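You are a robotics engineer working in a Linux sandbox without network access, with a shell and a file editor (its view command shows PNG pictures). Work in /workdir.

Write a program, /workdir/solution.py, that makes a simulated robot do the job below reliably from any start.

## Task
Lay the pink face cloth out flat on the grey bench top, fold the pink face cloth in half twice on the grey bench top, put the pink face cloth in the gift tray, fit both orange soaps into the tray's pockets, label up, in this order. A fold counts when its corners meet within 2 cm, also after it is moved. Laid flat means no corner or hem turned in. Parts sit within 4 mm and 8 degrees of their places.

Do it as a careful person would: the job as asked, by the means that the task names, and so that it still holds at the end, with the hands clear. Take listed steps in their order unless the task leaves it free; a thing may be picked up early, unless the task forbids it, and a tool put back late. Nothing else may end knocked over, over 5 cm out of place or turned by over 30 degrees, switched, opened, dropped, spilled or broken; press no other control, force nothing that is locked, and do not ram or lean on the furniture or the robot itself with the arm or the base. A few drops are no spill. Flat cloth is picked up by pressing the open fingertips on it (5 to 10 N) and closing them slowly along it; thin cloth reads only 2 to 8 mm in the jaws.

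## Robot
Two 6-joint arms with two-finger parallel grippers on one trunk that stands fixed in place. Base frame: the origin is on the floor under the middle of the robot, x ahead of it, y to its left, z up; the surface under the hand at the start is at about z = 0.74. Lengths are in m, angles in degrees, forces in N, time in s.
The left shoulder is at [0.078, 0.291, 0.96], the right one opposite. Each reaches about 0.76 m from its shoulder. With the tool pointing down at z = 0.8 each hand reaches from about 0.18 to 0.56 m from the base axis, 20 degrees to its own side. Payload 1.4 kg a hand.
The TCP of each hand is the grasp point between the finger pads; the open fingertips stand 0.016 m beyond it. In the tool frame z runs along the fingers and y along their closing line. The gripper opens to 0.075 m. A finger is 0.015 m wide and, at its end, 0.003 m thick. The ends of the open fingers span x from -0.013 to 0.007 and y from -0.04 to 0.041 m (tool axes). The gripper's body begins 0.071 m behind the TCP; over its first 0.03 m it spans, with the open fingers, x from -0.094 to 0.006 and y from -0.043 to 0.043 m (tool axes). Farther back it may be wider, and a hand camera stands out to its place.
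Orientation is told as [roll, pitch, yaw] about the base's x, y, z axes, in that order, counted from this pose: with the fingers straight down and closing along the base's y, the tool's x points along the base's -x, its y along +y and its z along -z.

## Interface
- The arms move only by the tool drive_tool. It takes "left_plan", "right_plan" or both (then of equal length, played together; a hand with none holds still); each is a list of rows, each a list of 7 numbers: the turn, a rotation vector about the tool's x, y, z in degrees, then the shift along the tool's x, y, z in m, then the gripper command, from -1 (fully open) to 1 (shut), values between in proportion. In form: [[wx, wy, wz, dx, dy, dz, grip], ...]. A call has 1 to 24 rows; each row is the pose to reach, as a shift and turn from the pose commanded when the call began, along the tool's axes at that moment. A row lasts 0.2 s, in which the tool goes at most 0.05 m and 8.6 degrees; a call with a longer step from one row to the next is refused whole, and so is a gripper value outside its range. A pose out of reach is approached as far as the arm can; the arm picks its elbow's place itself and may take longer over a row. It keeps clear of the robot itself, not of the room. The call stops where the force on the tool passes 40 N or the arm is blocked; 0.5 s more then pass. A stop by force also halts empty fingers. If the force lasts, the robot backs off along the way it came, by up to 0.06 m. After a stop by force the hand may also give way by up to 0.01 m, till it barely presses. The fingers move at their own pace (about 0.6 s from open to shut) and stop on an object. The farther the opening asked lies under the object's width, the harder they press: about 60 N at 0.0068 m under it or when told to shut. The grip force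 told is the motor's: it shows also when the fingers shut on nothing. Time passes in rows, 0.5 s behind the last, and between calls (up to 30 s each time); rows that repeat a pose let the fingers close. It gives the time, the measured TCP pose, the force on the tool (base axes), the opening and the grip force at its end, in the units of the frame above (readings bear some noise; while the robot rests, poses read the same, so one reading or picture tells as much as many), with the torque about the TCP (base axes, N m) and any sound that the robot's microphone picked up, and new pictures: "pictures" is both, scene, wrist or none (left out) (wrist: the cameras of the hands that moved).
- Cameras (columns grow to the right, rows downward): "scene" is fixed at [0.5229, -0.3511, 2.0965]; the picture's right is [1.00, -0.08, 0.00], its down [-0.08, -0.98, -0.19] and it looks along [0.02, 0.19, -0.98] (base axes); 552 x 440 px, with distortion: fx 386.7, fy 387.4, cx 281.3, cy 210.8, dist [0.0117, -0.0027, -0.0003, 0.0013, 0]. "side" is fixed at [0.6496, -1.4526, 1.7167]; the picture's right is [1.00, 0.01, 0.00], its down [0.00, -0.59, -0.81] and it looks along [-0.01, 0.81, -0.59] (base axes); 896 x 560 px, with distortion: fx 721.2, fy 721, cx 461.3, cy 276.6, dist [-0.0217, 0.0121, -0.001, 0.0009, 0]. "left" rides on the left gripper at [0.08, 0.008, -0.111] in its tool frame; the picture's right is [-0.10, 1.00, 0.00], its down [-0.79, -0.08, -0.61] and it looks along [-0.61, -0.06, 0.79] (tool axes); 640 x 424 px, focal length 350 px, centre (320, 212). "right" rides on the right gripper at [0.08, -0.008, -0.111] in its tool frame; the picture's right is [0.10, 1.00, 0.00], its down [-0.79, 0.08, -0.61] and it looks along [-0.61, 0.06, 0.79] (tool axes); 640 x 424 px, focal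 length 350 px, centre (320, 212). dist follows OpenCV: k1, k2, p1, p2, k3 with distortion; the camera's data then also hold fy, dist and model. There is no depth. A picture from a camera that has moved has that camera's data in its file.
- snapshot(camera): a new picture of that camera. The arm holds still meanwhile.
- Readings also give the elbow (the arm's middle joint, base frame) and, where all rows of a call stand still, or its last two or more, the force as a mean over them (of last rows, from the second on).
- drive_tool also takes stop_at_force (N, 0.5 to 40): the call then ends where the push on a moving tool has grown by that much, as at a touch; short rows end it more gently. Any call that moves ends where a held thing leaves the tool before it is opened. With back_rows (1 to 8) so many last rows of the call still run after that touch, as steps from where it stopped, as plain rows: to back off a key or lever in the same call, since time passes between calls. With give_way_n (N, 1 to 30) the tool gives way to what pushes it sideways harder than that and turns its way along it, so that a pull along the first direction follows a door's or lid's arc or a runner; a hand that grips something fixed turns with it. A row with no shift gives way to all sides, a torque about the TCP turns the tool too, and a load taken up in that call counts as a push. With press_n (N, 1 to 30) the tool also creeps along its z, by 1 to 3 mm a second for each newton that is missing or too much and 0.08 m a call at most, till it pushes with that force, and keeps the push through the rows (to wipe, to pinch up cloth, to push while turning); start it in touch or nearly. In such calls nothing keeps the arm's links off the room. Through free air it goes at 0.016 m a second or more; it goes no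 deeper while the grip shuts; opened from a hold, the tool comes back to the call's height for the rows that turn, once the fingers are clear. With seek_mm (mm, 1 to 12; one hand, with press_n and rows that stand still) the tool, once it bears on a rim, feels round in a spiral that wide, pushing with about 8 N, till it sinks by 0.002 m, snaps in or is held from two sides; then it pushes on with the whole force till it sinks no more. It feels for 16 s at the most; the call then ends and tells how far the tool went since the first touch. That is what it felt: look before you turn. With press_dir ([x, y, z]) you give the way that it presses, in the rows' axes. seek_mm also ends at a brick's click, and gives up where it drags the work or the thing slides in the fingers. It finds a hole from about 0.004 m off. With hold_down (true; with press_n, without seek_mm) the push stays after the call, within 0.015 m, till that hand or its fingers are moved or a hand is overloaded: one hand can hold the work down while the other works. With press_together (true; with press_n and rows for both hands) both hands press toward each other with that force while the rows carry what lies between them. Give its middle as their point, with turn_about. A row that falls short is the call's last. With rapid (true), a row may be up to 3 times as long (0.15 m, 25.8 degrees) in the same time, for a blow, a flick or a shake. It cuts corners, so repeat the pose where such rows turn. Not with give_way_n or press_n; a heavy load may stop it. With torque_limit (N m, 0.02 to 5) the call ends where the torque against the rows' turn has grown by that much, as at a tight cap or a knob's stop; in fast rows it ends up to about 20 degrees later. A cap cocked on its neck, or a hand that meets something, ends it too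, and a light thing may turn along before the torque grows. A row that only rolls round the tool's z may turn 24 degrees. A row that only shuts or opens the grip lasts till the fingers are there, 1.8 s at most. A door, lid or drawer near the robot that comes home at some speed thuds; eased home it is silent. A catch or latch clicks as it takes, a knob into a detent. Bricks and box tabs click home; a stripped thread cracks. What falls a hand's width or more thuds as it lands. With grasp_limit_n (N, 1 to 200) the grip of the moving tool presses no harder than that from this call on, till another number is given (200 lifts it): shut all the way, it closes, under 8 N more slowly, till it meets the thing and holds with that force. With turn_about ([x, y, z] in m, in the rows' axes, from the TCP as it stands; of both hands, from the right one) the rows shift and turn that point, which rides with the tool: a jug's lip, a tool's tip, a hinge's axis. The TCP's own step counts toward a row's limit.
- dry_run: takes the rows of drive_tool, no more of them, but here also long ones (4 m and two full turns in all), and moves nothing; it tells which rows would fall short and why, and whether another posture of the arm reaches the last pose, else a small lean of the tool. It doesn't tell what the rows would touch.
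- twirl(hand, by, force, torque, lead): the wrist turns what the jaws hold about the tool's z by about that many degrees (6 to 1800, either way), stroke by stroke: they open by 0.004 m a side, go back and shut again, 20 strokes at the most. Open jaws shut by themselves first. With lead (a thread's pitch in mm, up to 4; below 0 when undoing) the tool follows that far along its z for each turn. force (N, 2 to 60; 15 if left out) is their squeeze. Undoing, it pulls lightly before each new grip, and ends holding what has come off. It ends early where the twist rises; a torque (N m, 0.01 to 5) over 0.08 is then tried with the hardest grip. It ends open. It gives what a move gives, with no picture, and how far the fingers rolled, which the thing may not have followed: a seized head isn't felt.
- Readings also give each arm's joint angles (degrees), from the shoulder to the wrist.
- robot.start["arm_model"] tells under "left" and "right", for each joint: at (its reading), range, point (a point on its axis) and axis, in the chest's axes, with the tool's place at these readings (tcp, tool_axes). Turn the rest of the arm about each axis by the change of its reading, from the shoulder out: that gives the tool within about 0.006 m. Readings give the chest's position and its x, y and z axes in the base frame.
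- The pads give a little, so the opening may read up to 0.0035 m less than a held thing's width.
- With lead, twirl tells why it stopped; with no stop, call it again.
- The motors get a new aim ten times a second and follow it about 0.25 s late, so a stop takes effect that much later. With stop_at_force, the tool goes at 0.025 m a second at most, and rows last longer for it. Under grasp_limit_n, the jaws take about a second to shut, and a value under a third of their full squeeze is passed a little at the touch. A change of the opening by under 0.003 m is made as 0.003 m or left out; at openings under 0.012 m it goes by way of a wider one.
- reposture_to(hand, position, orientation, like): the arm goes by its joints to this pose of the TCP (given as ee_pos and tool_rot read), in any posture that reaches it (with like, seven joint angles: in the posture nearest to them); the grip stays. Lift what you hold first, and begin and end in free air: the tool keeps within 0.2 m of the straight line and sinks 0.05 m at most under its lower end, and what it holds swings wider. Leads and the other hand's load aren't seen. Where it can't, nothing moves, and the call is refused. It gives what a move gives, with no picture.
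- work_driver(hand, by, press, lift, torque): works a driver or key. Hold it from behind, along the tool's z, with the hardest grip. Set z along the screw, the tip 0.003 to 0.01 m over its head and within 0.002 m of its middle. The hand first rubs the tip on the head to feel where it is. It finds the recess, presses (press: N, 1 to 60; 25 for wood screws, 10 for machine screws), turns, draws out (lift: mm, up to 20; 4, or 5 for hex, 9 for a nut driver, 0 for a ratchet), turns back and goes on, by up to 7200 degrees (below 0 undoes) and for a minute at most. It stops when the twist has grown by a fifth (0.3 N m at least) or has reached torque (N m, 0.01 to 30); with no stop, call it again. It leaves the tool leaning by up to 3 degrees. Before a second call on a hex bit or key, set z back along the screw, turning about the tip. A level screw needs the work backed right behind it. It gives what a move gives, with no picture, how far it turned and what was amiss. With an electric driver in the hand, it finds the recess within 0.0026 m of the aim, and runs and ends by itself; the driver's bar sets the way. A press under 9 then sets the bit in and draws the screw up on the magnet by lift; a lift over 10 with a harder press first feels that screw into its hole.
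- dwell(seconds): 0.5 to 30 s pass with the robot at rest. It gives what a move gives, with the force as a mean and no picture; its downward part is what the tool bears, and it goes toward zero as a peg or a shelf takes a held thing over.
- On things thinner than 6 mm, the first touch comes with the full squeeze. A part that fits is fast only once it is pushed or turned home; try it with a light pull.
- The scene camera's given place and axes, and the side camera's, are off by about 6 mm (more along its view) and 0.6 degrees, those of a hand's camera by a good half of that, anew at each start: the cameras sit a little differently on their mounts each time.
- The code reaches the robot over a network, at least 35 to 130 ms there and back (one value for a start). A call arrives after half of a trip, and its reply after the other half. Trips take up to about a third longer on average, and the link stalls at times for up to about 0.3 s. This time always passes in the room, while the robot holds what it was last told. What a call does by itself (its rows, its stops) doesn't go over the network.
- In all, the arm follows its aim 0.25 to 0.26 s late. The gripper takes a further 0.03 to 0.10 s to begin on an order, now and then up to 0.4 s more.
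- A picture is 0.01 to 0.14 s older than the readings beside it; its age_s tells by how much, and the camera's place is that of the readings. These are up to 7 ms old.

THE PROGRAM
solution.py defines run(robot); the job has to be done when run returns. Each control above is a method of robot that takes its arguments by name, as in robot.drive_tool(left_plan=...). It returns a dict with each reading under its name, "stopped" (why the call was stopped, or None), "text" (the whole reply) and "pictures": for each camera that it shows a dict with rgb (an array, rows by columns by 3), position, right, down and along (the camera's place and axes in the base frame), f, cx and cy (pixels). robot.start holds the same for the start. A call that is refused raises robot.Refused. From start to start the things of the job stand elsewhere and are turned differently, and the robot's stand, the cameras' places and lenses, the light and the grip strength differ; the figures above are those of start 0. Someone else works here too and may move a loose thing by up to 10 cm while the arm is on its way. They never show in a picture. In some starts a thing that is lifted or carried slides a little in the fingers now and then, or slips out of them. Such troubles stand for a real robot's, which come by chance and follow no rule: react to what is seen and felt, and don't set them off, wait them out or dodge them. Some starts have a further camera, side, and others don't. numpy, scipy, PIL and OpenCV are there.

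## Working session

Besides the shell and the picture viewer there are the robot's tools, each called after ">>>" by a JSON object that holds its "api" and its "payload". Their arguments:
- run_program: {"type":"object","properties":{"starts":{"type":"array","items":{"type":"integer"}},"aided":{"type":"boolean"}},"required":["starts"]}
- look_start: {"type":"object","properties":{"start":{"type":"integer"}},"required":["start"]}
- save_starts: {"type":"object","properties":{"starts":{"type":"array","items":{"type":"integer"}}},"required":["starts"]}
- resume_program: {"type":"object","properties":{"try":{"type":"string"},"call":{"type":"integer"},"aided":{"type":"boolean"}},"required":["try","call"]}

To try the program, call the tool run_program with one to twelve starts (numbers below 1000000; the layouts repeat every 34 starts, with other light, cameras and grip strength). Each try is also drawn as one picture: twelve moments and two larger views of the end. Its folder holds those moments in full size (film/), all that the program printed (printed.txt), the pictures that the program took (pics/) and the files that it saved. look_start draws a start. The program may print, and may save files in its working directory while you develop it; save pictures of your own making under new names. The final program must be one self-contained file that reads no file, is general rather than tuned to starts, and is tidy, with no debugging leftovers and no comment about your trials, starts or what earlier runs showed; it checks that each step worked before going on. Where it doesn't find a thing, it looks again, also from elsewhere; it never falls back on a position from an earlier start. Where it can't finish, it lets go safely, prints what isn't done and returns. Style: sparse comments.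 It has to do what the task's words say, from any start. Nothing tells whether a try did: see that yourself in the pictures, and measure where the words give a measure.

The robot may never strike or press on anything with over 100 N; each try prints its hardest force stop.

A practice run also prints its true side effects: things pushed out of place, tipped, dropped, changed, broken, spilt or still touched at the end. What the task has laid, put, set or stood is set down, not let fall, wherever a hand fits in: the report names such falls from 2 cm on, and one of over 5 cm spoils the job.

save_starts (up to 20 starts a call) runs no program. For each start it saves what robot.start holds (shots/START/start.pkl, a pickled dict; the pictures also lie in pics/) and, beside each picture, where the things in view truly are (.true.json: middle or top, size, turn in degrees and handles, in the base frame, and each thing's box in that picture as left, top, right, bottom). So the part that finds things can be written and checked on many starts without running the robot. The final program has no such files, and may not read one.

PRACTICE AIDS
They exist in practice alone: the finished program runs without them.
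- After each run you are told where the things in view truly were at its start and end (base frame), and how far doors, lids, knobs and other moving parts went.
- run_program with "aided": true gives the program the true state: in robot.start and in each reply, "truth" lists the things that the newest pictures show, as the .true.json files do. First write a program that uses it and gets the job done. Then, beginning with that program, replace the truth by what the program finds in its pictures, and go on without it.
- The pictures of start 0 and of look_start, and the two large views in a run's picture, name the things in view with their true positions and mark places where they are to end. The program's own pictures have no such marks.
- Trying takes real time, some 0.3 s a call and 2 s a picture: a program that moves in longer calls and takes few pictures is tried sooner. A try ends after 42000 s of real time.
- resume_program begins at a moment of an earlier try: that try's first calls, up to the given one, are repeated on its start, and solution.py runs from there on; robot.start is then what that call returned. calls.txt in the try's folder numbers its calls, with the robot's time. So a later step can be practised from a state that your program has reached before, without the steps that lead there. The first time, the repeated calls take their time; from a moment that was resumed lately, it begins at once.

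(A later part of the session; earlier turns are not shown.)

```bash
cd /workdir; sed -n 1,420p src/e_cloth.py
```

```text
# ---------------------------------------------------------------- the cloth

# The height of the cloth's silhouette by its layers; 3 stands for a heap.
EDGE = {1: 0.003, 2: 0.013, 3: 0.009, 4: 0.02}
BED_LEVEL = TRAY[2] + BED[2]


class Spot:
    """A pinch at `at`, steered by the outline's point `mark`.

    At an edge, one finger pins the cloth there while the other sweeps the edge `inward` against it;
    the hand leans as it closes, so that the sweeping finger stays `step` below the pinning one.
    """

    def __init__(self, at, mark, R, inward=None, step=0.0, trim=0.0):
        self.at, self.mark, self.R, self.inward, self.step, self.trim = at, mark, R, inward, step, trim

    def pads(self, pose, width):
        """The ends of the pinning and of the sweeping finger."""
        p, R = pose
        half = width / 2 * R[:, 1] * np.sign(R[:2, 1] @ self.inward)
        return tips(p, R) + half, tips(p, R) - half

    def stop(self, width, height, rock=0.0):
        """The fingertips' middle at an opening, with the lower one at a height, and the orientation."""
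        if self.inward is None:
            return self.at, height, width, self.R
        lean = self.trim + math.asin(min((self.step + rock) / max(width, 0.016), 0.64))
        R = turn_of(-lean * np.r_[left_of(self.inward), 0]) @ self.R
        back = width / 2 * R[:2, 1] * np.sign(R[:2, 1] @ self.inward)
        return self.at - back, height + width / 2 * abs(R[2, 1]), width, R


def pair_of_grasps(places, options, room):
    """The cheapest orientations for both hands that keep them apart: (cost, orientations), or None."""
    left, right = (options[h][:50] for h in HANDS)
    for cost, *turns in sorted(((a[0] + b[0], a[1], b[1]) for a in left for b in right), key=lambda p: p[0]):
        if gap_between(*[(over(places[h], 0, R), R) for h, R in zip(HANDS, turns)]) > room:
            return cost, dict(zip(HANDS, turns))
    return None


def swing_of(point, centre, to):
    """How far the cloth turns, like a trailer, when it is dragged by a point, and how much it may buckle."""
    angle = wrap(bearing(centre - point) - bearing(point - to))
    left = math.atan(math.tan(math.radians(angle / 2)) * math.exp(-norm(to - point) / 0.25))
    return 2 * math.degrees(left) - angle, max(abs(angle) - 65, 0)


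def landing(tray, turn, off):
    """Where a pinch, `off` the packet's middle, ends on the tray's bed, and the way to the packet's spine."""
    trail = heading(bearing(tray[1][:, 0]) + turn)
    return points_of(tray, BED)[:2] + (off[0] + 0.002) * trail + (off[1] + 0.017) * left_of(trail), trail


class Cloth:
    def __init__(self, rig):
        self.rig = rig
        self.shift = {h: np.zeros(2) for h in HANDS}
        # How much too high each hand reads its height: roughly, and on top of that at the last exact pinch.
        self.lift, self.floor = dict.fromkeys(HANDS, 0.0), dict.fromkeys(HANDS, 0.0)
        self.sighted = set()
        self.tried, self.doubled = [], []
        self.tray = None
        self.near = np.array([0.31, 0.15])
        self.ahead = np.array([1.0, 0.0])
        self.spine = left_of(self.ahead)

    def place(self, x, y):
        """A point of the work area, counted from the middle of its near side."""
        return self.near + x * self.ahead + y * left_of(self.ahead)

    def look(self):
        """The cloth's outline, with the hands out of the way; also keeps the work area clear of the tray."""
        self.tray = self.rig.search(find_tray, 'the tray')
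        outline = self.rig.search(find_cloth, 'the cloth')
        self.near[1] = np.clip(points_of(self.tray, CUBE * TRAY)[:, 1].max() + 0.2, 0.15, 0.26)
        dev_outline(outline)  #DEV
        return outline

    def sight(self, hand, points, mark, radius=0.035, search=0.04, z=0.003):
        """Update where this hand finds what an outline shows; returns the change, or None."""
        change = match_outline(self.rig.hand_view(hand), points + self.shift[hand], mark + self.shift[hand],
                               radius, search if hand in self.sighted else 0.07, z + self.lift[hand])
        log('  sight', hand, None if change is None else (change * 1000).round(), (self.shift[hand] * 1000).round(), DBG.pop('match', ''))  #DEV
        if change is not None:
            self.shift[hand] = self.shift[hand] + change
            self.sighted.add(hand)
            for other in set(HANDS) - self.sighted:
                self.shift[other] = 0.7 * self.shift[hand]
        return change

    def paths(self, ways, turns=None):
        """Poses that take the fingertips through stops (xy, height, opening, orientation), the wrists leaning apart."""
        paths = {h: [] for h in ways}
        for stops in zip(*ways.values()):
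            axis = np.r_[left_of(unit(stops[0][0] - stops[-1][0])), 0]
            for tilt in np.radians(np.arange(0, 25, 2)):
                poses = [leaning(h, stop[0] + self.shift[h], stop[1] + self.lift[h],
                                 turn_of(SIGN[h] * tilt * axis) @ (stop[3] if len(stop) > 3 else turns[h]))
                         for h, stop in zip(ways, stops)]
                if len(poses) < 2 or gap_between(*poses) > 0.028:
                    break
            for hand, pose, stop in zip(ways, poses, stops):
                paths[hand].append((*pose, stop[2] if len(stop) > 2 else None))
        return paths

    def hover(self, shape, spots, width, layers, radius=0.035):
        """Bring the open fingers over the spots as the hands' own cameras see them."""
        rig, height = self.rig, 0.014 + 0.005 * layers

        def above(z):
            return self.paths({h: [s.stop(width, z)] for h, s in spots.items()})

        high = {h: path[0][:2] for h, path in above(height + 0.055).items()}
        if not rig.travel(high, width, then=above(height + 0.022), hold=1, pictures='wrist'):
            return False
        for look in range(3):
            changes = [self.sight(h, shape, s.mark, radius, z=EDGE[layers]) for h, s in spots.items()]
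            if any(c is None for c in changes):
                self.shift, self.sighted = {h: np.zeros(2) for h in HANDS}, set()
                return False
            if look and max(map(norm, changes)) < 0.008:
                break
            if not rig.move(above(height), step=0.012, hold=1, check=True):
                return False
            rig.settle(list(spots), 0.003, 2)
            rig.stay(list(spots), pictures='wrist')
        return True

    def gauge(self, hand, shape, spot, layers):
        """Note the point of the cloth on which the inner finger has come down; returns how far it is off."""
        p, R = self.rig.pose(hand)
        pad = spot.pads((p, R), self.rig.width(hand))[0]
        level = pad[2] + min(0.007 * R[2, 0], -0.013 * R[2, 0]) - BENCH - self.lift[hand]
        self.floor[hand] = level - 0.0015 * layers
        change = self.sight(hand, shape, spot.mark, 0.022, 0.02, level + EDGE[layers] - EDGE[1])
        if change is not None and layers > 1:
            # The finger's dent bends the edges ahead, so only the nearest one is trusted.
            self.shift[hand] = self.shift[hand] - change + (change @ spot.inward) * spot.inward
        off, spot.at = pad[:2] - self.shift[hand] - spot.at, pad[:2] - self.shift[hand]
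        log(f'  gauge {hand[0]} in={off @ spot.inward * 1000:.1f} side={off @ left_of(spot.inward) * 1000:.1f} level={level * 1000:.1f}')  #DEV
        return off

    def is_level(self, hands, width):
        """Learn at what height the fingertips meet the bench; True if that is about where they were meant to."""
        errors = {}
        for hand in hands:
            p, R = self.rig.pose(hand)
            errors[hand] = tips(p, R)[2] - width / 2 * abs(R[2, 1]) - BENCH - self.lift[hand] - 0.0025
            self.lift[hand] = np.clip(self.lift[hand] + errors[hand], -0.02, 0.025)
            log('  level' if abs(errors[hand]) < 0.007 else 'NOTE level', hand, round(1000 * errors[hand], 1), round(1000 * self.lift[hand], 1))  #DEV
        return max(map(abs, errors.values())) < 0.007

    def pinch(self, shape, spots, width, layers=1, exact=False, push=6.0, level=0.0):
        """Pinch the cloth at the spots; False if it is not there or not caught."""
        rig = self.rig

        def close(hands, widths, lift=0.0, rock=0.0, **options):
            paths = self.paths({h: [s.stop(w, level + lift + 0.001, rock) for w in widths] for h, s in spots.items()})
            return rig.move({h: paths[h] for h in hands}, **options)

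        def touch(start, rock, **options):
            close(spots, [width], start, rock, step=0.008)
            close(spots, [width], 0.0, rock, push=4.0, hold=2, **options)
            dev_show(rig, list(spots), 'touch')  #DEV

        def heights(finger):
            return {h: s.pads(rig.pose(h), width)[finger][2] for h, s in spots.items()}

        for tries in range(3):
            if not self.hover(shape, spots, width, layers):
                return False
            if layers == 3:
                break
            touch(0.003, 0.007 * exact)
            if tries == 2 or self.is_level(spots, width):
                break
            rig.rise(spots, 0.06)
        if exact:
            bench, clear = heights(1), 0.01 + 0.005 * layers
            for tries in range(3):
                shifts, wanted = dict(self.shift), {h: s.at for h, s in spots.items()}
                close(spots, [width], clear, -0.005, step=0.012)
                touch(0.003 * layers, -0.005, pictures='wrist')
                cloth = heights(0)
                offs = {h: self.gauge(h, shape, s, layers) for h, s in spots.items()}
                if tries == 2 or all(abs(offs[h] @ s.inward) < 0.005 and norm(offs[h]) < 0.01 for h, s in spots.items()):
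                    break
                log('NOTE again')  #DEV
                close(spots, [width], clear, -0.005, step=0.012)
                for hand, spot in spots.items():
                    spot.at, self.shift[hand] = wanted[hand], shifts[hand] - 0.8 * offs[hand]
            bias = 0.001 if layers < 4 else -0.003
            if layers == 4: bias = VAR.get('bias', bias)  #DEV
            for hand, spot in spots.items():
                spot.trim = np.clip(cloth[hand] - bench[hand] - spot.step - bias, -0.005, 0.005) / width
                log(f'  LEVEL {hand[0]} layers={layers} bench={(bench[hand] - BENCH) * 1000:.1f} step={(cloth[hand] - bench[hand]) * 1000:.1f} trim={math.degrees(spot.trim):.1f}')  #DEV
        elif layers == 3 and not close(spots, [width], step=0.008):
            return False
        # Small changes of the opening get lost, so the last one is large.
        widths = [*np.linspace(width, 0.013, math.ceil((width - 0.013) / 0.0045) + 1), 0.0012 * exact]
        if not close(spots, widths, push=push, hold=3):
            close(spots, [0], push=push, hold=2)
        dev_show(rig, list(spots), 'pinch')  #DEV
        slack = [h for h in spots if rig.squeeze(h) < 5]
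        if slack:
            close(slack, [0.008, 0], push=push, hold=3)
            dev_show(rig, slack, 'regrip')  #DEV
        return all(rig.width(h) > 0.001 for h in spots)

    def carry(self, ways, turns=None, step=0.02, **options):
        """Take the fingertips through their stops; False if the cloth is lost on the way."""
        done = self.rig.move(self.paths(ways, turns), step=step, check=True, **options)
        dev_show(self.rig, list(ways), 'carry')  #DEV
        return done and all(self.rig.width(h) > 0.0008 for h in ways)

    def let_go(self):
        """Bring whatever is held down to the bench, open and lift off."""
        rig, width = self.rig, 0.045
        paths = {}
        for hand in HANDS:
            p, R = rig.arms[hand].goal
            if tips(p, R)[2] > BENCH + 0.045 and 0.0008 < rig.width(hand) < 0.025:
                paths[hand] = [(*leaning(hand, tips(p, R)[:2], 0.04, R), None)]
        if paths:
            rig.move(paths)
        poses = {h: rig.arms[h].goal for h in HANDS if rig.arms[h].width < 0.025}
        if poses:
            rig.move({h: [(p + f * width / 2 * abs(R[2, 1]) * UP, R, f * width) for f in (0.3, 0.65, 1)]
                      for h, (p, R) in poses.items()}, hold=1)
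        rig.rise(HANDS, 0.1)

    def attempt(self, step, *details):
        """Make a step, let go whatever comes of it, and look again."""
        if NOW[0] > VAR['cap']: raise TimeoutError  #DEV
        try:
            step(*details)
        except (Failed, self.rig.robot.Refused) as why:
            print(f'A step was cut short: {why}')
            log('NOTE cut short', why)  #DEV
        self.let_go()
        return self.look()

    # Spreading

    def staleness(self, xy):
        return sum(norm(xy - old) < 0.03 for old in self.tried[-10:] + 4 * self.doubled)

    def hems(self, outline):
        """Pairs of corners that may be the ends of one hem: (doubt, corner, next corner), the likeliest first."""
        corners = [c for c in outline.corners if sum(norm(c.xy - old) < 0.045 for old in self.doubled) < 2]
        found = []
        for i, a in enumerate(corners):
            for b in (corners[(i + k) % len(corners)] for k in (1, 2, 3)[:len(corners) - 1]):
                length = norm(b.xy - a.xy)
                doubt = (abs(length - CLOTH) + outline.bulge(a, b)
                         + 0.002 * (max(a.angle - 100, 0) + max(b.angle - 100, 0)))
                if doubt < 0.065 and length < CLOTH + 0.02:
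                    found.append((1000 * doubt + 5 * (self.staleness(a.xy) + self.staleness(b.xy)), a, b))
        return sorted(found, key=lambda f: f[0])

    def lay_stop(self, hand, x, z):
        return self.place(0.025 + x, SIGN[hand] * (CLOTH / 2 - 0.018)), z

    def hem_holds(self, a, b):
        """Ways for both hands to take a hem by its ends: (cost, spots, orientations at the end)."""
        inward = left_of(unit(b.xy - a.xy))
        for pair, by_edge in itertools.product(((a, b), (b, a)), (True, False)):
            ends, side = dict(zip(HANDS, pair)), unit(pair[0].xy - pair[1].xy)
            square = wrap(bearing(left_of(self.ahead)) - bearing(side))
            if abs(square) > 92:
                continue
            if by_edge:
                places = {h: c.xy - SIGN[h] * 0.018 * side + 0.012 * inward for h, c in ends.items()}
                options = {h: grasps(h, places[h] + self.shift[h], along(inward, 7), 20) for h in HANDS}
            else:
                places = {h: c.xy + 0.02 * c.inward for h, c in ends.items()}
                options = {h: grasps(h, places[h] + self.shift[h], across(c.inward), 40) for h, c in ends.items()}
            for hand in HANDS:
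                xy, z = self.lay_stop(hand, 0, 0)
                finals = [tool(yaw_of(R) + square, 12) for _, R in options[hand]]
                options[hand] = [o for o, R in zip(options[hand], finals)
                                 if abs(wrap(yaw_of(R) - bearing(xy - base_of(hand)[:2]))) < 106]
            found = pair_of_grasps(places, options, 0.025)
            if found:
                cost, turns = found
                spots = {h: Spot(places[h] + 0.016 * inward, c.xy, turns[h], inward) if by_edge
                         else Spot(places[h], c.xy, turns[h]) for h, c in ends.items()}
                cost = (0.2 * cost + 0.1 * abs(square) + 0.5 * max(abs(square) - 68, 0)
                        + (0 if by_edge else 15 + 20 * (pair[0] is b)))
                yield cost, spots, {h: tool(yaw_of(turns[h]) + square, 12) for h in HANDS}

    def hang_and_lay(self, outline, spots, turns):
        """Lift a hem till the cloth hangs free, then draw it down flat toward the robot."""
        log('LAY', 'corner' if spots['left'].inward is None else 'edge', *[s.mark.round(2) for s in spots.values()])  #DEV

        def ways(*stops):
            return {h: [self.lay_stop(h, share * x, z) for x, z in stops] for h in HANDS}

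        share = 1.0
        while share > 0.75 and max(norm(way[0][0] + self.shift[h] - base_of(h)[:2])
                                   for h, way in ways((0.34, 0)).items()) > 0.73:
            share -= 0.02

        self.tried += [s.mark for s in spots.values()]
        if not (self.pinch(outline.points, spots, 0.044)
                and self.carry({h: [(s.at, 0.04)] for h, s in spots.items()}, {h: s.R for h, s in spots.items()})):
            return
        # A thick hold may be a crease and not a corner: it is used only when met for the second time.
        doubled = [h for h in spots if self.rig.width(h) > 0.0056]
        if doubled and not self.doubled:
            log('NOTE doubled')  #DEV
            self.doubled = [spots[h].mark for h in doubled]
            return
        self.doubled = 2 * [self.place(0, SIGN[h] * CLOTH / 2) for h in doubled]
        if self.carry(ways((0.15, 0.2), (0.26, 0.31), (0.34, 0.295)), turns, 0.03, hold=3):
            self.carry(ways((0.34, 0.275), (0.34, 0.275), (0.25, 0.24), (0.16, 0.165), (0.095, 0.09), (0.06, 0.055),
                            (0.035, 0.032), (0.015, 0.017), (0, 0.008)), turns, 0.12, rapid=True)

    def drags_to_bring(self, outline, a, b):
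        """Drags by either end of a hem, costed by how well it then lies for both hands."""
        drags = []
        for corner, other, sign in ((a, b, 1), (b, a, -1)):
            for x in np.arange(0.0, 0.26, 0.03):
                for y in np.arange(-0.13, 0.2, 0.03):
                    to = self.place(x, y)
                    swing, buckle = swing_of(corner.xy, outline.centre, to)
                    if buckle < 20 and norm(to - corner.xy) > 0.05:
                        end = to + rz(math.radians(swing))[:2, :2] @ (other.xy - corner.xy)
                        cost = (norm(to - self.place(0.04, 0.13 * sign)) ** 2
                                + norm(end - self.place(0.04, -0.13 * sign)) ** 2
                                + 20 * min((end - self.near) @ self.ahead + 0.03, 0) ** 2)
                        drags.append((cost + 0.01 * self.staleness(corner.xy) + 0.001 * buckle, corner, to))
        return drags

    def drags_to_open(self, outline):
        """Long outward drags, by the corners that look most like the cloth's own."""
        drags = []
        for corner in outline.corners:
            for x, y, cost in ((-0.03, 0.12, 0), (-0.03, 0.04, 3), (0, -0.12, 15), (0.24, 0.17, 45), (0.2, -0.1, 55)):
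                to = self.place(x, y)
                way = to - corner.xy
                if norm(way) > 0.08:
                    cost += (2 * max(corner.angle - 100, 0) + 15 * self.staleness(corner.xy)
                             + 20 * unit(way) @ corner.inward + 250 * (corner.xy - outline.centre) @ self.ahead
                             + 200 * max(0.23 - norm(way), 0) + 1.5 * swing_of(corner.xy, outline.centre, to)[1])
                    drags.append((cost, corner, to))
        return drags

    def within_reach(self, drags):
        """For each corner its cheapest drag that a hand can make: (hand, spot, where to)."""
        options, done = {}, set()
        for _, corner, to in sorted(drags, key=lambda d: d[0]):
            at = corner.xy + 0.02 * corner.inward
            if corner not in options:
                options[corner] = [(*o, h) for h in HANDS
                                   for o in grasps(h, at + self.shift[h], across(corner.inward), 60)[:1]]
            usable = [o for o in options[corner] if norm(to - base_of(o[2])[:2]) < 0.62]
            if usable and corner not in done:
                done.add(corner)
                _, R, hand = min(usable, key=lambda o: o[0])
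                yield hand, Spot(at, corner.xy, R), to

    def drag(self, outline, hand, spot, to):
        self.tried.append(spot.mark)
        log('PULL', hand, spot.mark, to)  #DEV
        if self.pinch(outline.points, {hand: spot}, 0.044, 3):
            way, azimuth = to - spot.mark, bearing(to - base_of(hand)[:2])
            yaw = wrap(yaw_of(spot.R) - azimuth) + swing_of(spot.mark, outline.centre, to)[0]
            if self.carry({hand: [(spot.at + 0.15 * way, 0.04)]}, {hand: spot.R}, 0.03):
                self.doubled = []
                self.carry({hand: [(spot.at + 0.9 * way, 0.025), (spot.at + way, 0.007)]},
                           {hand: tool(azimuth + np.clip(yaw, -95, 95))}, 0.03)

    def shake_out(self, outline):
        """Lift the cloth by one point till it hangs free, and draw it down over the work area."""
        holds = []
        for corner, depth in itertools.product(outline.corners, (0.025, 0.045, 0.07)):
            at = corner.xy + depth * corner.inward
            inside, outside = -self.overhang(at), (abs(self.in_tray(at)) - TRAY[:2]).max()
            for hand in HANDS if max(inside, outside) > 0.033 else ():
                holds += [(cost + 600 * depth + 25 * self.staleness(corner.xy), hand, Spot(at, corner.xy, R), inside > 0)
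                          for cost, R in grasps(hand, at + self.shift[hand], across(corner.inward), 60)[:1]]
        if not holds:
            raise Failed('no hand can pinch the cloth')
        _, hand, spot, on_bed = min(holds, key=lambda h: h[0])
        log('SHAKE', hand, spot.at, on_bed)  #DEV
        self.tried.append(spot.mark)
        self.doubled = []
        base, near = base_of(hand)[:2], self.place(0, 0.05 * SIGN[hand] - 0.03)
        far = near + 0.22 * self.ahead
        far = base + min(norm(far - base), 0.62) * unit(far - base)
        turn = {hand: tool(bearing(far - base))}
        if (self.pinch(outline.points, {hand: spot}, 0.044, 3, level=BED_LEVEL * on_bed)
                and self.carry({hand: [(spot.at, 0.1)]}, {hand: spot.R})
                and self.carry({hand: [(spot.at, 0.33), (far, 0.4)]}, turn, 0.035, hold=4)):
            self.carry({hand: [(far, 0.3), ((far + near) / 2, 0.1), (near, 0.025), (near, 0.007)]}, turn, 0.035)

    def moves(self, outline):
        """The moves that may spread the cloth further, the best first."""
        hems = self.hems(outline) if outline.area > 0.56 * CLOTH ** 2 else []
        holds = [(doubt + cost, *hold) for doubt, *hem in hems[:4] for cost, *hold in self.hem_holds(*hem)]
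        log('  holds', [round(h[0]) for h in holds], [round(h[0]) for h in hems])  #DEV
        for cost, *hold in sorted(holds, key=lambda h: h[0])[:3]:
            if cost < hems[0][0] + 55:
                yield self.hang_and_lay, *hold
        for drags in [self.drags_to_bring(outline, *hem[1:]) for hem in hems[:1]] + [self.drags_to_open(outline)]:
            for drag in self.within_reach(drags):
                yield self.drag, *drag
        yield self.shake_out,

    def spread(self, outline, tangled):
        """Work on the cloth till it lies flat where both hands can fold it."""
        stuck, best, idle = 0, 0.0, 6 * tangled
        for _ in range(40):
            if outline.is_flat() and self.near_corners(outline):
                return outline
            if outline.area > best + 0.002:
```

```bash
cd /workdir; sed -n 420,721p src/e_cloth.py
```

```text
            if outline.area > best + 0.002:
                best, idle = outline.area, idle * (not best)
            if idle > 5 or self.touches_tray(outline):
                moves, best, idle = [(self.shake_out,)], 0.0, -1
            else:
                moves = list(itertools.islice(self.moves(outline), stuck // 2 + 1))
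            move, *details = moves[stuck // 2 % len(moves)]
            before, outline = outline, self.attempt(move, outline, *details)
            stuck, idle = stuck + 1 if outline.is_like(before) else 0, idle + 1
        raise Failed('the cloth does not lie flat')

    # Folding

    def frame_of(self, outline, ahead=None):
        """The outline's corners, near left, near right, far right, far left, and its axes."""
        quad = outline.quad()
        quad = np.roll(quad, -int(np.argmin((quad + np.roll(quad, -1, 0)) @ (self.ahead if ahead is None else ahead))), 0)
        return quad, unit(quad[2] + quad[3] - quad[0] - quad[1]), unit(quad[0] + quad[3] - quad[1] - quad[2])

    def steady(self, hand, *poses, least=-12):
        """Orientations of one pitch for the fingertips at places (xy, yaw, roll), or None."""
        for pitch in sorted(range(least, 45, 2), key=abs):
            turns = [tool(yaw, pitch, roll) for _, yaw, roll in poses]
            places = [xy + self.shift[hand] for xy, *_ in poses]
            if all(reaches(hand, over(xy + k * unit(xy - base_of(hand)[:2]), z, R), R)
                   for xy, R in zip(places, turns) for k, z in ((-0.006, -0.02), (0.012, 0), (0.012, 0.04))):
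                return turns
        return None

    def near_corners(self, outline):
        """The pinches for the first fold, if the flat cloth lies well for it."""
        quad, u, v = self.frame_of(outline)
        if norm((quad[0] + quad[1]) / 2 - self.near) > 0.07 or u @ self.ahead < 0.95:
            return None
        spots = {}
        for hand, corner in zip(HANDS, quad):
            s = SIGN[hand]
            at, yaw = corner - s * 0.022 * v + 0.036 * u, bearing(-s * v)
            turns = self.steady(hand, (at - 0.019 * u, yaw, s * 5), (corner - s * 0.022 * v + 0.13 * u, yaw, 0), least=14)
            if not turns:
                return None
            spots[hand] = Spot(at, corner, turns[1], u, 0.003)
        return spots

    def unroll(self, pins, level, width, rock=0.0, sweep=0.0):
        """Undo a pinch: one finger pins the layers down while the other lets their edge out.

        The pinning finger leaves by a `sweep` over the edge, which lays it down if it still stands.
        """
        def stop(spot, w, z, out):
            xy, *rest = spot.stop(w, z, rock * w)
            return xy - out * sweep * spot.inward, *rest

        def stops(*steps):
            return {h: [stop(s, w, self.floor[h] + level + z, out) for w, z, out in steps] for h, s in pins.items()}

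        widths = np.linspace(0.014, width, math.ceil((width - 0.014) / 0.009) + 1)
        self.carry(stops(*[(w, 0, 0) for w in widths]), hold=1)
        self.carry(stops((width, 0.009, 0), (width, 0.018, 0.1), (width, 0.025, 0.8), (width, 0.047, 1)))

    def spans(self, hands, way, layers):
        """The length of the fold's lower part as each hand sees it, or None."""
        spans = []
        for hand in hands:
            out = left_of(way) * SIGN[hand]
            heights = self.lift[hand] + self.floor[hand] + np.array([0.001 + 0.004 * layers, 0.011 * layers])
            spans.append(span_of(self.rig.hand_view(hand), tips(*self.rig.pose(hand))[:2], way, out, heights))
        log('  SPAN', [s and round(1000 * s, 1) for s in spans], 0)  #DEV
        return None if None in spans else np.array(spans)

    def lay_on(self, shape, marks, ends, turns, way, layers, stages):
        """Bring held edges down on `ends` by sight, steeply so that nothing slides, and let them unroll.

        Each stage is (stops, search, trust, spans, gains). The cameras look along the hem and judge that
        distance poorly, so it counts only by a share. The crease is steered to `spans` from the far edge,
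        by one gain for its place and another for its slant.
        """
        rig, start, side, ends = self.rig, dict(self.shift), left_of(way), dict(ends)

        def approach(*stops, **options):
            return self.carry({h: [(xy - x * way, self.floor[h] + z) for x, z in stops] for h, xy in ends.items()},
                              turns, 0.015, hold=1, **options)

        for stops, search, trust, wanted, gains in stages:
            if not approach(*stops):
                break
            if search < 0.03:
                rig.settle(list(ends), 0.002, 2)
            rig.stay(list(ends), pictures='wrist')
            before = dict(self.shift)
            for hand in ends:
                self.sight(hand, shape, marks[hand], 0.022, search, self.floor[hand] + EDGE[layers] + 0.001)
            seen = np.array([self.shift[h] - start[h] for h in ends])
            # Where the lower layer has swung round, the upper one unrolls aslant.
            swing = (seen[0] - seen[1]) @ way + 0.021 if len(seen) > 1 else 0.0
            aside = trust * np.clip(seen.mean(0) @ side + 0.1 * swing, -0.025, 0.025)
            log('  ASIDE', round(1000 * swing), (seen @ side * 1000).round(), round(1000 * aside))  #DEV
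            for hand, change in zip(ends, seen):
                self.shift[hand] = self.shift[hand] + (aside - change @ side) * side
            spans = self.spans(ends, way, layers) if wanted else None
            if spans is not None and abs(spans - wanted).max() < 0.025:
                lag, moved = spans - wanted, np.mean([self.shift[h] - before[h] for h in ends], 0) @ way
                pull, slant = gains[0] * lag.mean() - moved, gains[1] * np.clip(lag[0] - lag[-1], -0.01, 0.01)
                ends = {h: xy + (pull + SIGN[h] * slant) * way - slant * side for h, xy in ends.items()}
            dev_track('lay', self, *VAR['uv'])  #DEV
        else:
            level = 0.003 + 0.005 * layers
            pins = {h: Spot(xy - 0.003 * way, None, tool(yaw_of(turns[h]), pitch_of(turns[h])), -way)
                    for h, xy in ends.items()}
            if approach((0.005, 0.018 + 0.008 * layers), (0, 0.004 + 0.008 * layers)):
                self.carry({h: [(*s.stop(0.006, self.floor[h] + level)[:2], None, s.R)] for h, s in pins.items()},
                           None, 0.008, hold=1)
                self.unroll(pins, level, 0.04 + 0.006 * layers, -0.3, 0.03 * (layers == 1))
        self.shift = start

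    def first_fold(self, outline):
        """Lift the near hem till the rest has slid closer, then lay it on the far hem."""
        log('FOLD1')  #DEV
        quad, u, v = self.frame_of(outline)
        dev_order(quad); VAR['uv'] = u, v  #DEV
        spots = self.near_corners(outline)
        if not self.pinch(quad, spots, 0.048, exact=True):
            return
        slid, ends = quad - 0.115 * u, {}
        marks, turns = dict(zip(HANDS, slid[:1:-1])), {h: s.R for h, s in spots.items()}
        for hand, spot in spots.items():
            grip = spot.at - spot.mark
            short = grip @ u + 0.009 + 0.005 * SIGN[hand]
            # The upper layer is set off to the right, as the inner layers creep out in the second fold.
            ends[hand] = marks[hand] - short * u + (grip @ v - 0.017) * v
            log('BITE', hand, round(1000 * grip @ u), round(1000 * grip @ v), self.rig.width(hand))  #DEV
        if self.carry({h: [(s.at + 0.003 * u, 0.03), (s.at - 0.04 * u, 0.145)] for h, s in spots.items()}, turns):
            self.lay_on(slid, marks, ends, turns, u, 1,
                        [([(0.101, 0.085), (0.091, 0.06)], 0.06, 0.4, None, None),
                         ([(0.062, 0.075), (0.04, 0.068)], 0.04, 0.9, (0.1315, 0.141), (1.3, 0.25)),
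                         ([(0.04, 0.068)], 0.03, 0.95, (0.131, 0.139), (1.2, 0.25)),
                         ([(0.022, 0.055), (0.015, 0.044)], 0.02, 0.95, (0.126, 0.131), (0.6, 0.5)),
                         ([(0.012, 0.04)], 0.02, 0.95, (0.1255, 0.13), (0.3, 0.25))])

    def second_fold(self, outline, least):
        """Lay the strip's left end on its right one, if the jaws hold a thickness of at `least` that."""
        log('FOLD2')  #DEV
        rig, hand, bite, inset = self.rig, 'left', 0.039, 0.05
        quad, u, v = self.frame_of(outline)
        VAR['uv'] = u, v  #DEV
        left, right = unit(quad[0] - quad[3]), unit(quad[1] - quad[2])
        edge, end = quad[3] + inset * left, quad[2] + inset * right
        turns = self.steady(hand, (edge, bearing(u), 0), (end + bite * v, bearing(u), 0), least=0)
        if not turns:
            return self.slide(quad, self.place(0.09, 0))
        spot = Spot(edge - bite * v, quad[3] + 0.5 * inset * left, turns[0], -v, 0.006)
        dev_crease(self, quad, u, v, turns)  #DEV
        if not self.pinch(quad, {hand: spot}, bite + 0.014, 2, True, push=8.0):
            return
        # The hand keeps its distance from the first crease.
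        crease = unit(quad[0] - quad[1])
        end = spot.at + ((end + edge - 2 * spot.at) @ v + 0.004) * crease - 0.001 * left_of(crease)
        rise = [(spot.at + f * (end - spot.at), z) for f, z in ((0.3, 0.085), (0.45, 0.095))]
        if (self.carry({hand: [(spot.at - 0.004 * v, 0.025, None, spot.stop(0, 0)[3])]}) and rig.width(hand) > least
                and self.carry({hand: rise}, {hand: turns[0]}) and rig.width(hand) > least):
            self.lay_on(quad, {hand: quad[2]}, {hand: end}, {hand: turns[1]}, -v, 2,
                        [([(0.062, 0.096)], 0.06, 0.2, None, None),
                         ([(0.042, 0.088), (0.022, 0.07)], 0.04, 0.2, (0.136,), (0.9, 0)),
                         ([(0.011, 0.053)], 0.02, 0.2, (0.132,), (1.0, 0))])
        else:
            log('NOTE thin', rig.width(hand))  #DEV
            # The lower layer is slipping out: draw the end back taut and let it settle.
            self.carry({hand: [(spot.at + 0.008 * v, 0.04, None, turns[0])]})
            self.carry({hand: [(spot.at + 0.02 * v, 0.04, 0.04), (spot.at + 0.035 * v, 0.05, 0.06)]},
                       {hand: turns[0]}, 0.008)

    # Stowing

    def slide(self, quad, to):
        """Press the open fingers on the folded cloth and shift it as a whole."""
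        log('SLIDE', quad.mean(0), to)  #DEV
        at = quad.mean(0)
        for hand in sorted(HANDS, key=lambda h: norm(at - base_of(h)[:2])):
            yaw = bearing(at - base_of(hand)[:2])
            turns = self.steady(hand, (at, yaw, 0), (to, yaw, 0))
            if turns:
                break
        else:
            raise Failed('the folded cloth is out of reach')
        turn = {hand: turns[0]}
        if (self.hover(quad, {hand: Spot(at, at, turns[0])}, 0.056, 4, 0.07)
                and self.carry({hand: [(at, 0.012)]}, turn, 0.01)
                and self.carry({hand: [(at, 0.009)]}, turn, push=5.0, hold=1)):
            self.carry({hand: [(to, 0.009)]}, turn, 0.01, push=5.0, hold=1)

    def in_tray(self, points):
        return (points - self.tray[0][:2]) @ self.tray[1][:2, :2]

    def overhang(self, points):
        """How far the points reach beyond the tray's bed."""
        return abs(self.in_tray(points) - BED[:2]).max() - HALF_BED

    def stow_plan(self, at, inward, off):
        """How best to pinch the packet at a place and land it: (orientation, turn in the tray), or None."""
        hand, plans, yaw = 'right', [], bearing(inward) - 90
        poses = (at - 0.025 * inward, yaw, 8), (at, yaw, 40)
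        for turn in (0, 90, 180, 270):
            end, trail = landing(self.tray, turn, off)
            azimuth, final = bearing(end - base_of(hand)[:2]), bearing(trail) - 90
            if abs(wrap(final - azimuth)) < 100:
                both = self.steady(hand, *poses, (end, final, 35), (end + 0.06 * trail, final, 40),
                                   (end - 0.025 * trail, final, 10), least=-4)
                turns = both or self.steady(hand, *poses, least=-4)
                if turns:
                    pitch = pitch_of(turns[0])
                    plans.append((abs(pitch) + 50 * (not both) + 0.1 * abs(wrap(final - yaw)), tool(yaw, pitch), turn))
        log('  plans', [(round(c), round(pitch_of(R)), t) for c, R, t in plans])  #DEV
        return min(plans, key=lambda p: p[0])[1:] if plans else None

    def stow(self, outline, bite, least):
        """Scoop the packet up beside its open corner and draw it down into the tray."""
        log('STOW')  #DEV
        rig, hand = self.rig, 'right'
        quad, u, v = self.frame_of(outline, self.spine)
        at, axes = quad[1] + 0.027 * unit(quad[0] - quad[1]) + bite * u, np.array([u, v])
        plan = self.stow_plan(at, u, axes @ (at - quad.mean(0)))
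        if not plan:
            return self.slide(quad, self.place(0.06, -0.07))
        R, turn = plan
        spot = Spot(at, quad[1] + 0.02 * v, R, u, 0.012)

        def goal(tray):
            end, trail = landing(tray, turn, axes @ (spot.at - quad.mean(0)))
            return Spot(end, None, rz(math.radians(bearing(trail) - bearing(u))) @ R, trail, 0.008, spot.trim)

        def down(*stops, **options):
            return self.carry({hand: [(end.at + x * end.inward, self.floor[hand] + BED_LEVEL + z, None,
                                       end.stop(0, 0, 0.004 * (z > 0.03))[3]) for x, z in stops]}, **options)

        # The tray is sighted by the hand that is to land the packet, while its view is still free.
        end = goal(self.tray)
        above = self.paths({hand: [((end.at + points_of(self.tray, BED)[:2]) / 2, 0.13)]}, {hand: end.R})
        rig.travel({hand: above[hand][0][:2]}, 0.06, hold=1, pictures='wrist')
        shift = np.r_[self.shift[hand], 0]
        seen = sight_tray(rig.hand_view(hand), (self.tray[0] + shift, self.tray[1]), 0.8)
        log('  tray', None if seen is None else (seen[0] - self.tray[0] - shift) * 1000, DBG); DBG.clear()  #DEV
        if not self.pinch(quad, {hand: spot}, bite + 0.018, 4, True, 8.0):
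            return
        rig.stay([hand], pictures='wrist'); dev_state('held', u, v)  #DEV
        if rig.width(hand) < least:
            log('NOTE thin', rig.width(hand))  #DEV
            return self.unroll({hand: spot}, 0.013, bite + 0.012)
        end = goal(self.tray if seen is None else (seen[0] - np.r_[self.shift[hand], 0], seen[1]))
        if not (self.carry({hand: [(spot.at + x * u, z) for x, z in ((0.005, 0.045), (0.025, 0.095), (0.03, 0.15))]},
                           {hand: spot.stop(0, 0)[3]})
                and down((0.06, 0.15), step=0.025, hold=1)):
            return
        now = find_tray(rig.fixed_view(), 0.5)
        log('  tray now', None if now is None else (now[0] - self.tray[0]) * 1000, DBG); DBG.clear()  #DEV
        if now is not None and norm(now[0] - self.tray[0]) > 0.03:
            anew = goal((now[0], now[1]))
            if norm(anew.at - end.at) > 0.025:
                log('NOTE tray moved', anew.at - end.at)  #DEV
                end = anew
                down((0.06, 0.15), step=0.025, hold=1)
        if (down((0.055, 0.105), (0.035, 0.069), (0.013, 0.044), step=0.012)
                and down((0.002, 0.029), (0, 0.022), step=0.01, hold=1)):
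            self.spine = end.inward
            rig.stay([hand], pictures='wrist'); dev_state('down', self.spine, left_of(self.spine))  #DEV
            self.unroll({hand: end}, 0.013 + BED_LEVEL, bite + 0.012)
            rig.stay([hand], pictures='wrist')  #DEV

    # The whole

    def fold(self, outline):
        """Fold the flat cloth twice."""
        outline = self.attempt(self.first_fold, outline)
        dev_state('fold1', *VAR['uv'])  #DEV
        for least in (0.0058, 0.0058, 0.0058, 0.003, 0.003):
            if not outline.is_folded(1, 0.5):
                break
            self.spine = left_of(self.frame_of(outline)[1])
            outline = self.attempt(self.second_fold, outline, least)
            dev_state('fold2', self.spine, left_of(self.spine))  #DEV
        return outline

    def put_in(self, outline):
        """Stow the packet as long as it lies folded on the bench."""
        for bite, least in ((0.046, 0.007), (0.052, 0.007), (0.052, 0.007), (0.052, 0.005), (0.052, 0.005)):
            if not outline.is_folded(0.5, 0.5) or self.touches_tray(outline):
                break
            outline = self.attempt(self.stow, outline, bite, least)
            dev_state('stow', self.spine, left_of(self.spine)); dev_tray(self, outline)  #DEV
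        return outline

    def touches_tray(self, outline):
        return (abs(self.in_tray(outline.points)) < TRAY[:2] - 0.004).all(1).any()

    def finish(self):
        """Spread, fold and stow the cloth, beginning anew whenever it comes undone."""
        outline = self.look()
        for rounds in range(8):
            outline = self.spread(outline, rounds and outline.area < 0.56 * CLOTH ** 2)
            outline = self.put_in(self.fold(outline))
            if outline.is_folded(0.5, 0.5) and self.overhang(outline.points) < 0.012:
                return
        raise Failed('the cloth does not lie folded in the tray')
```

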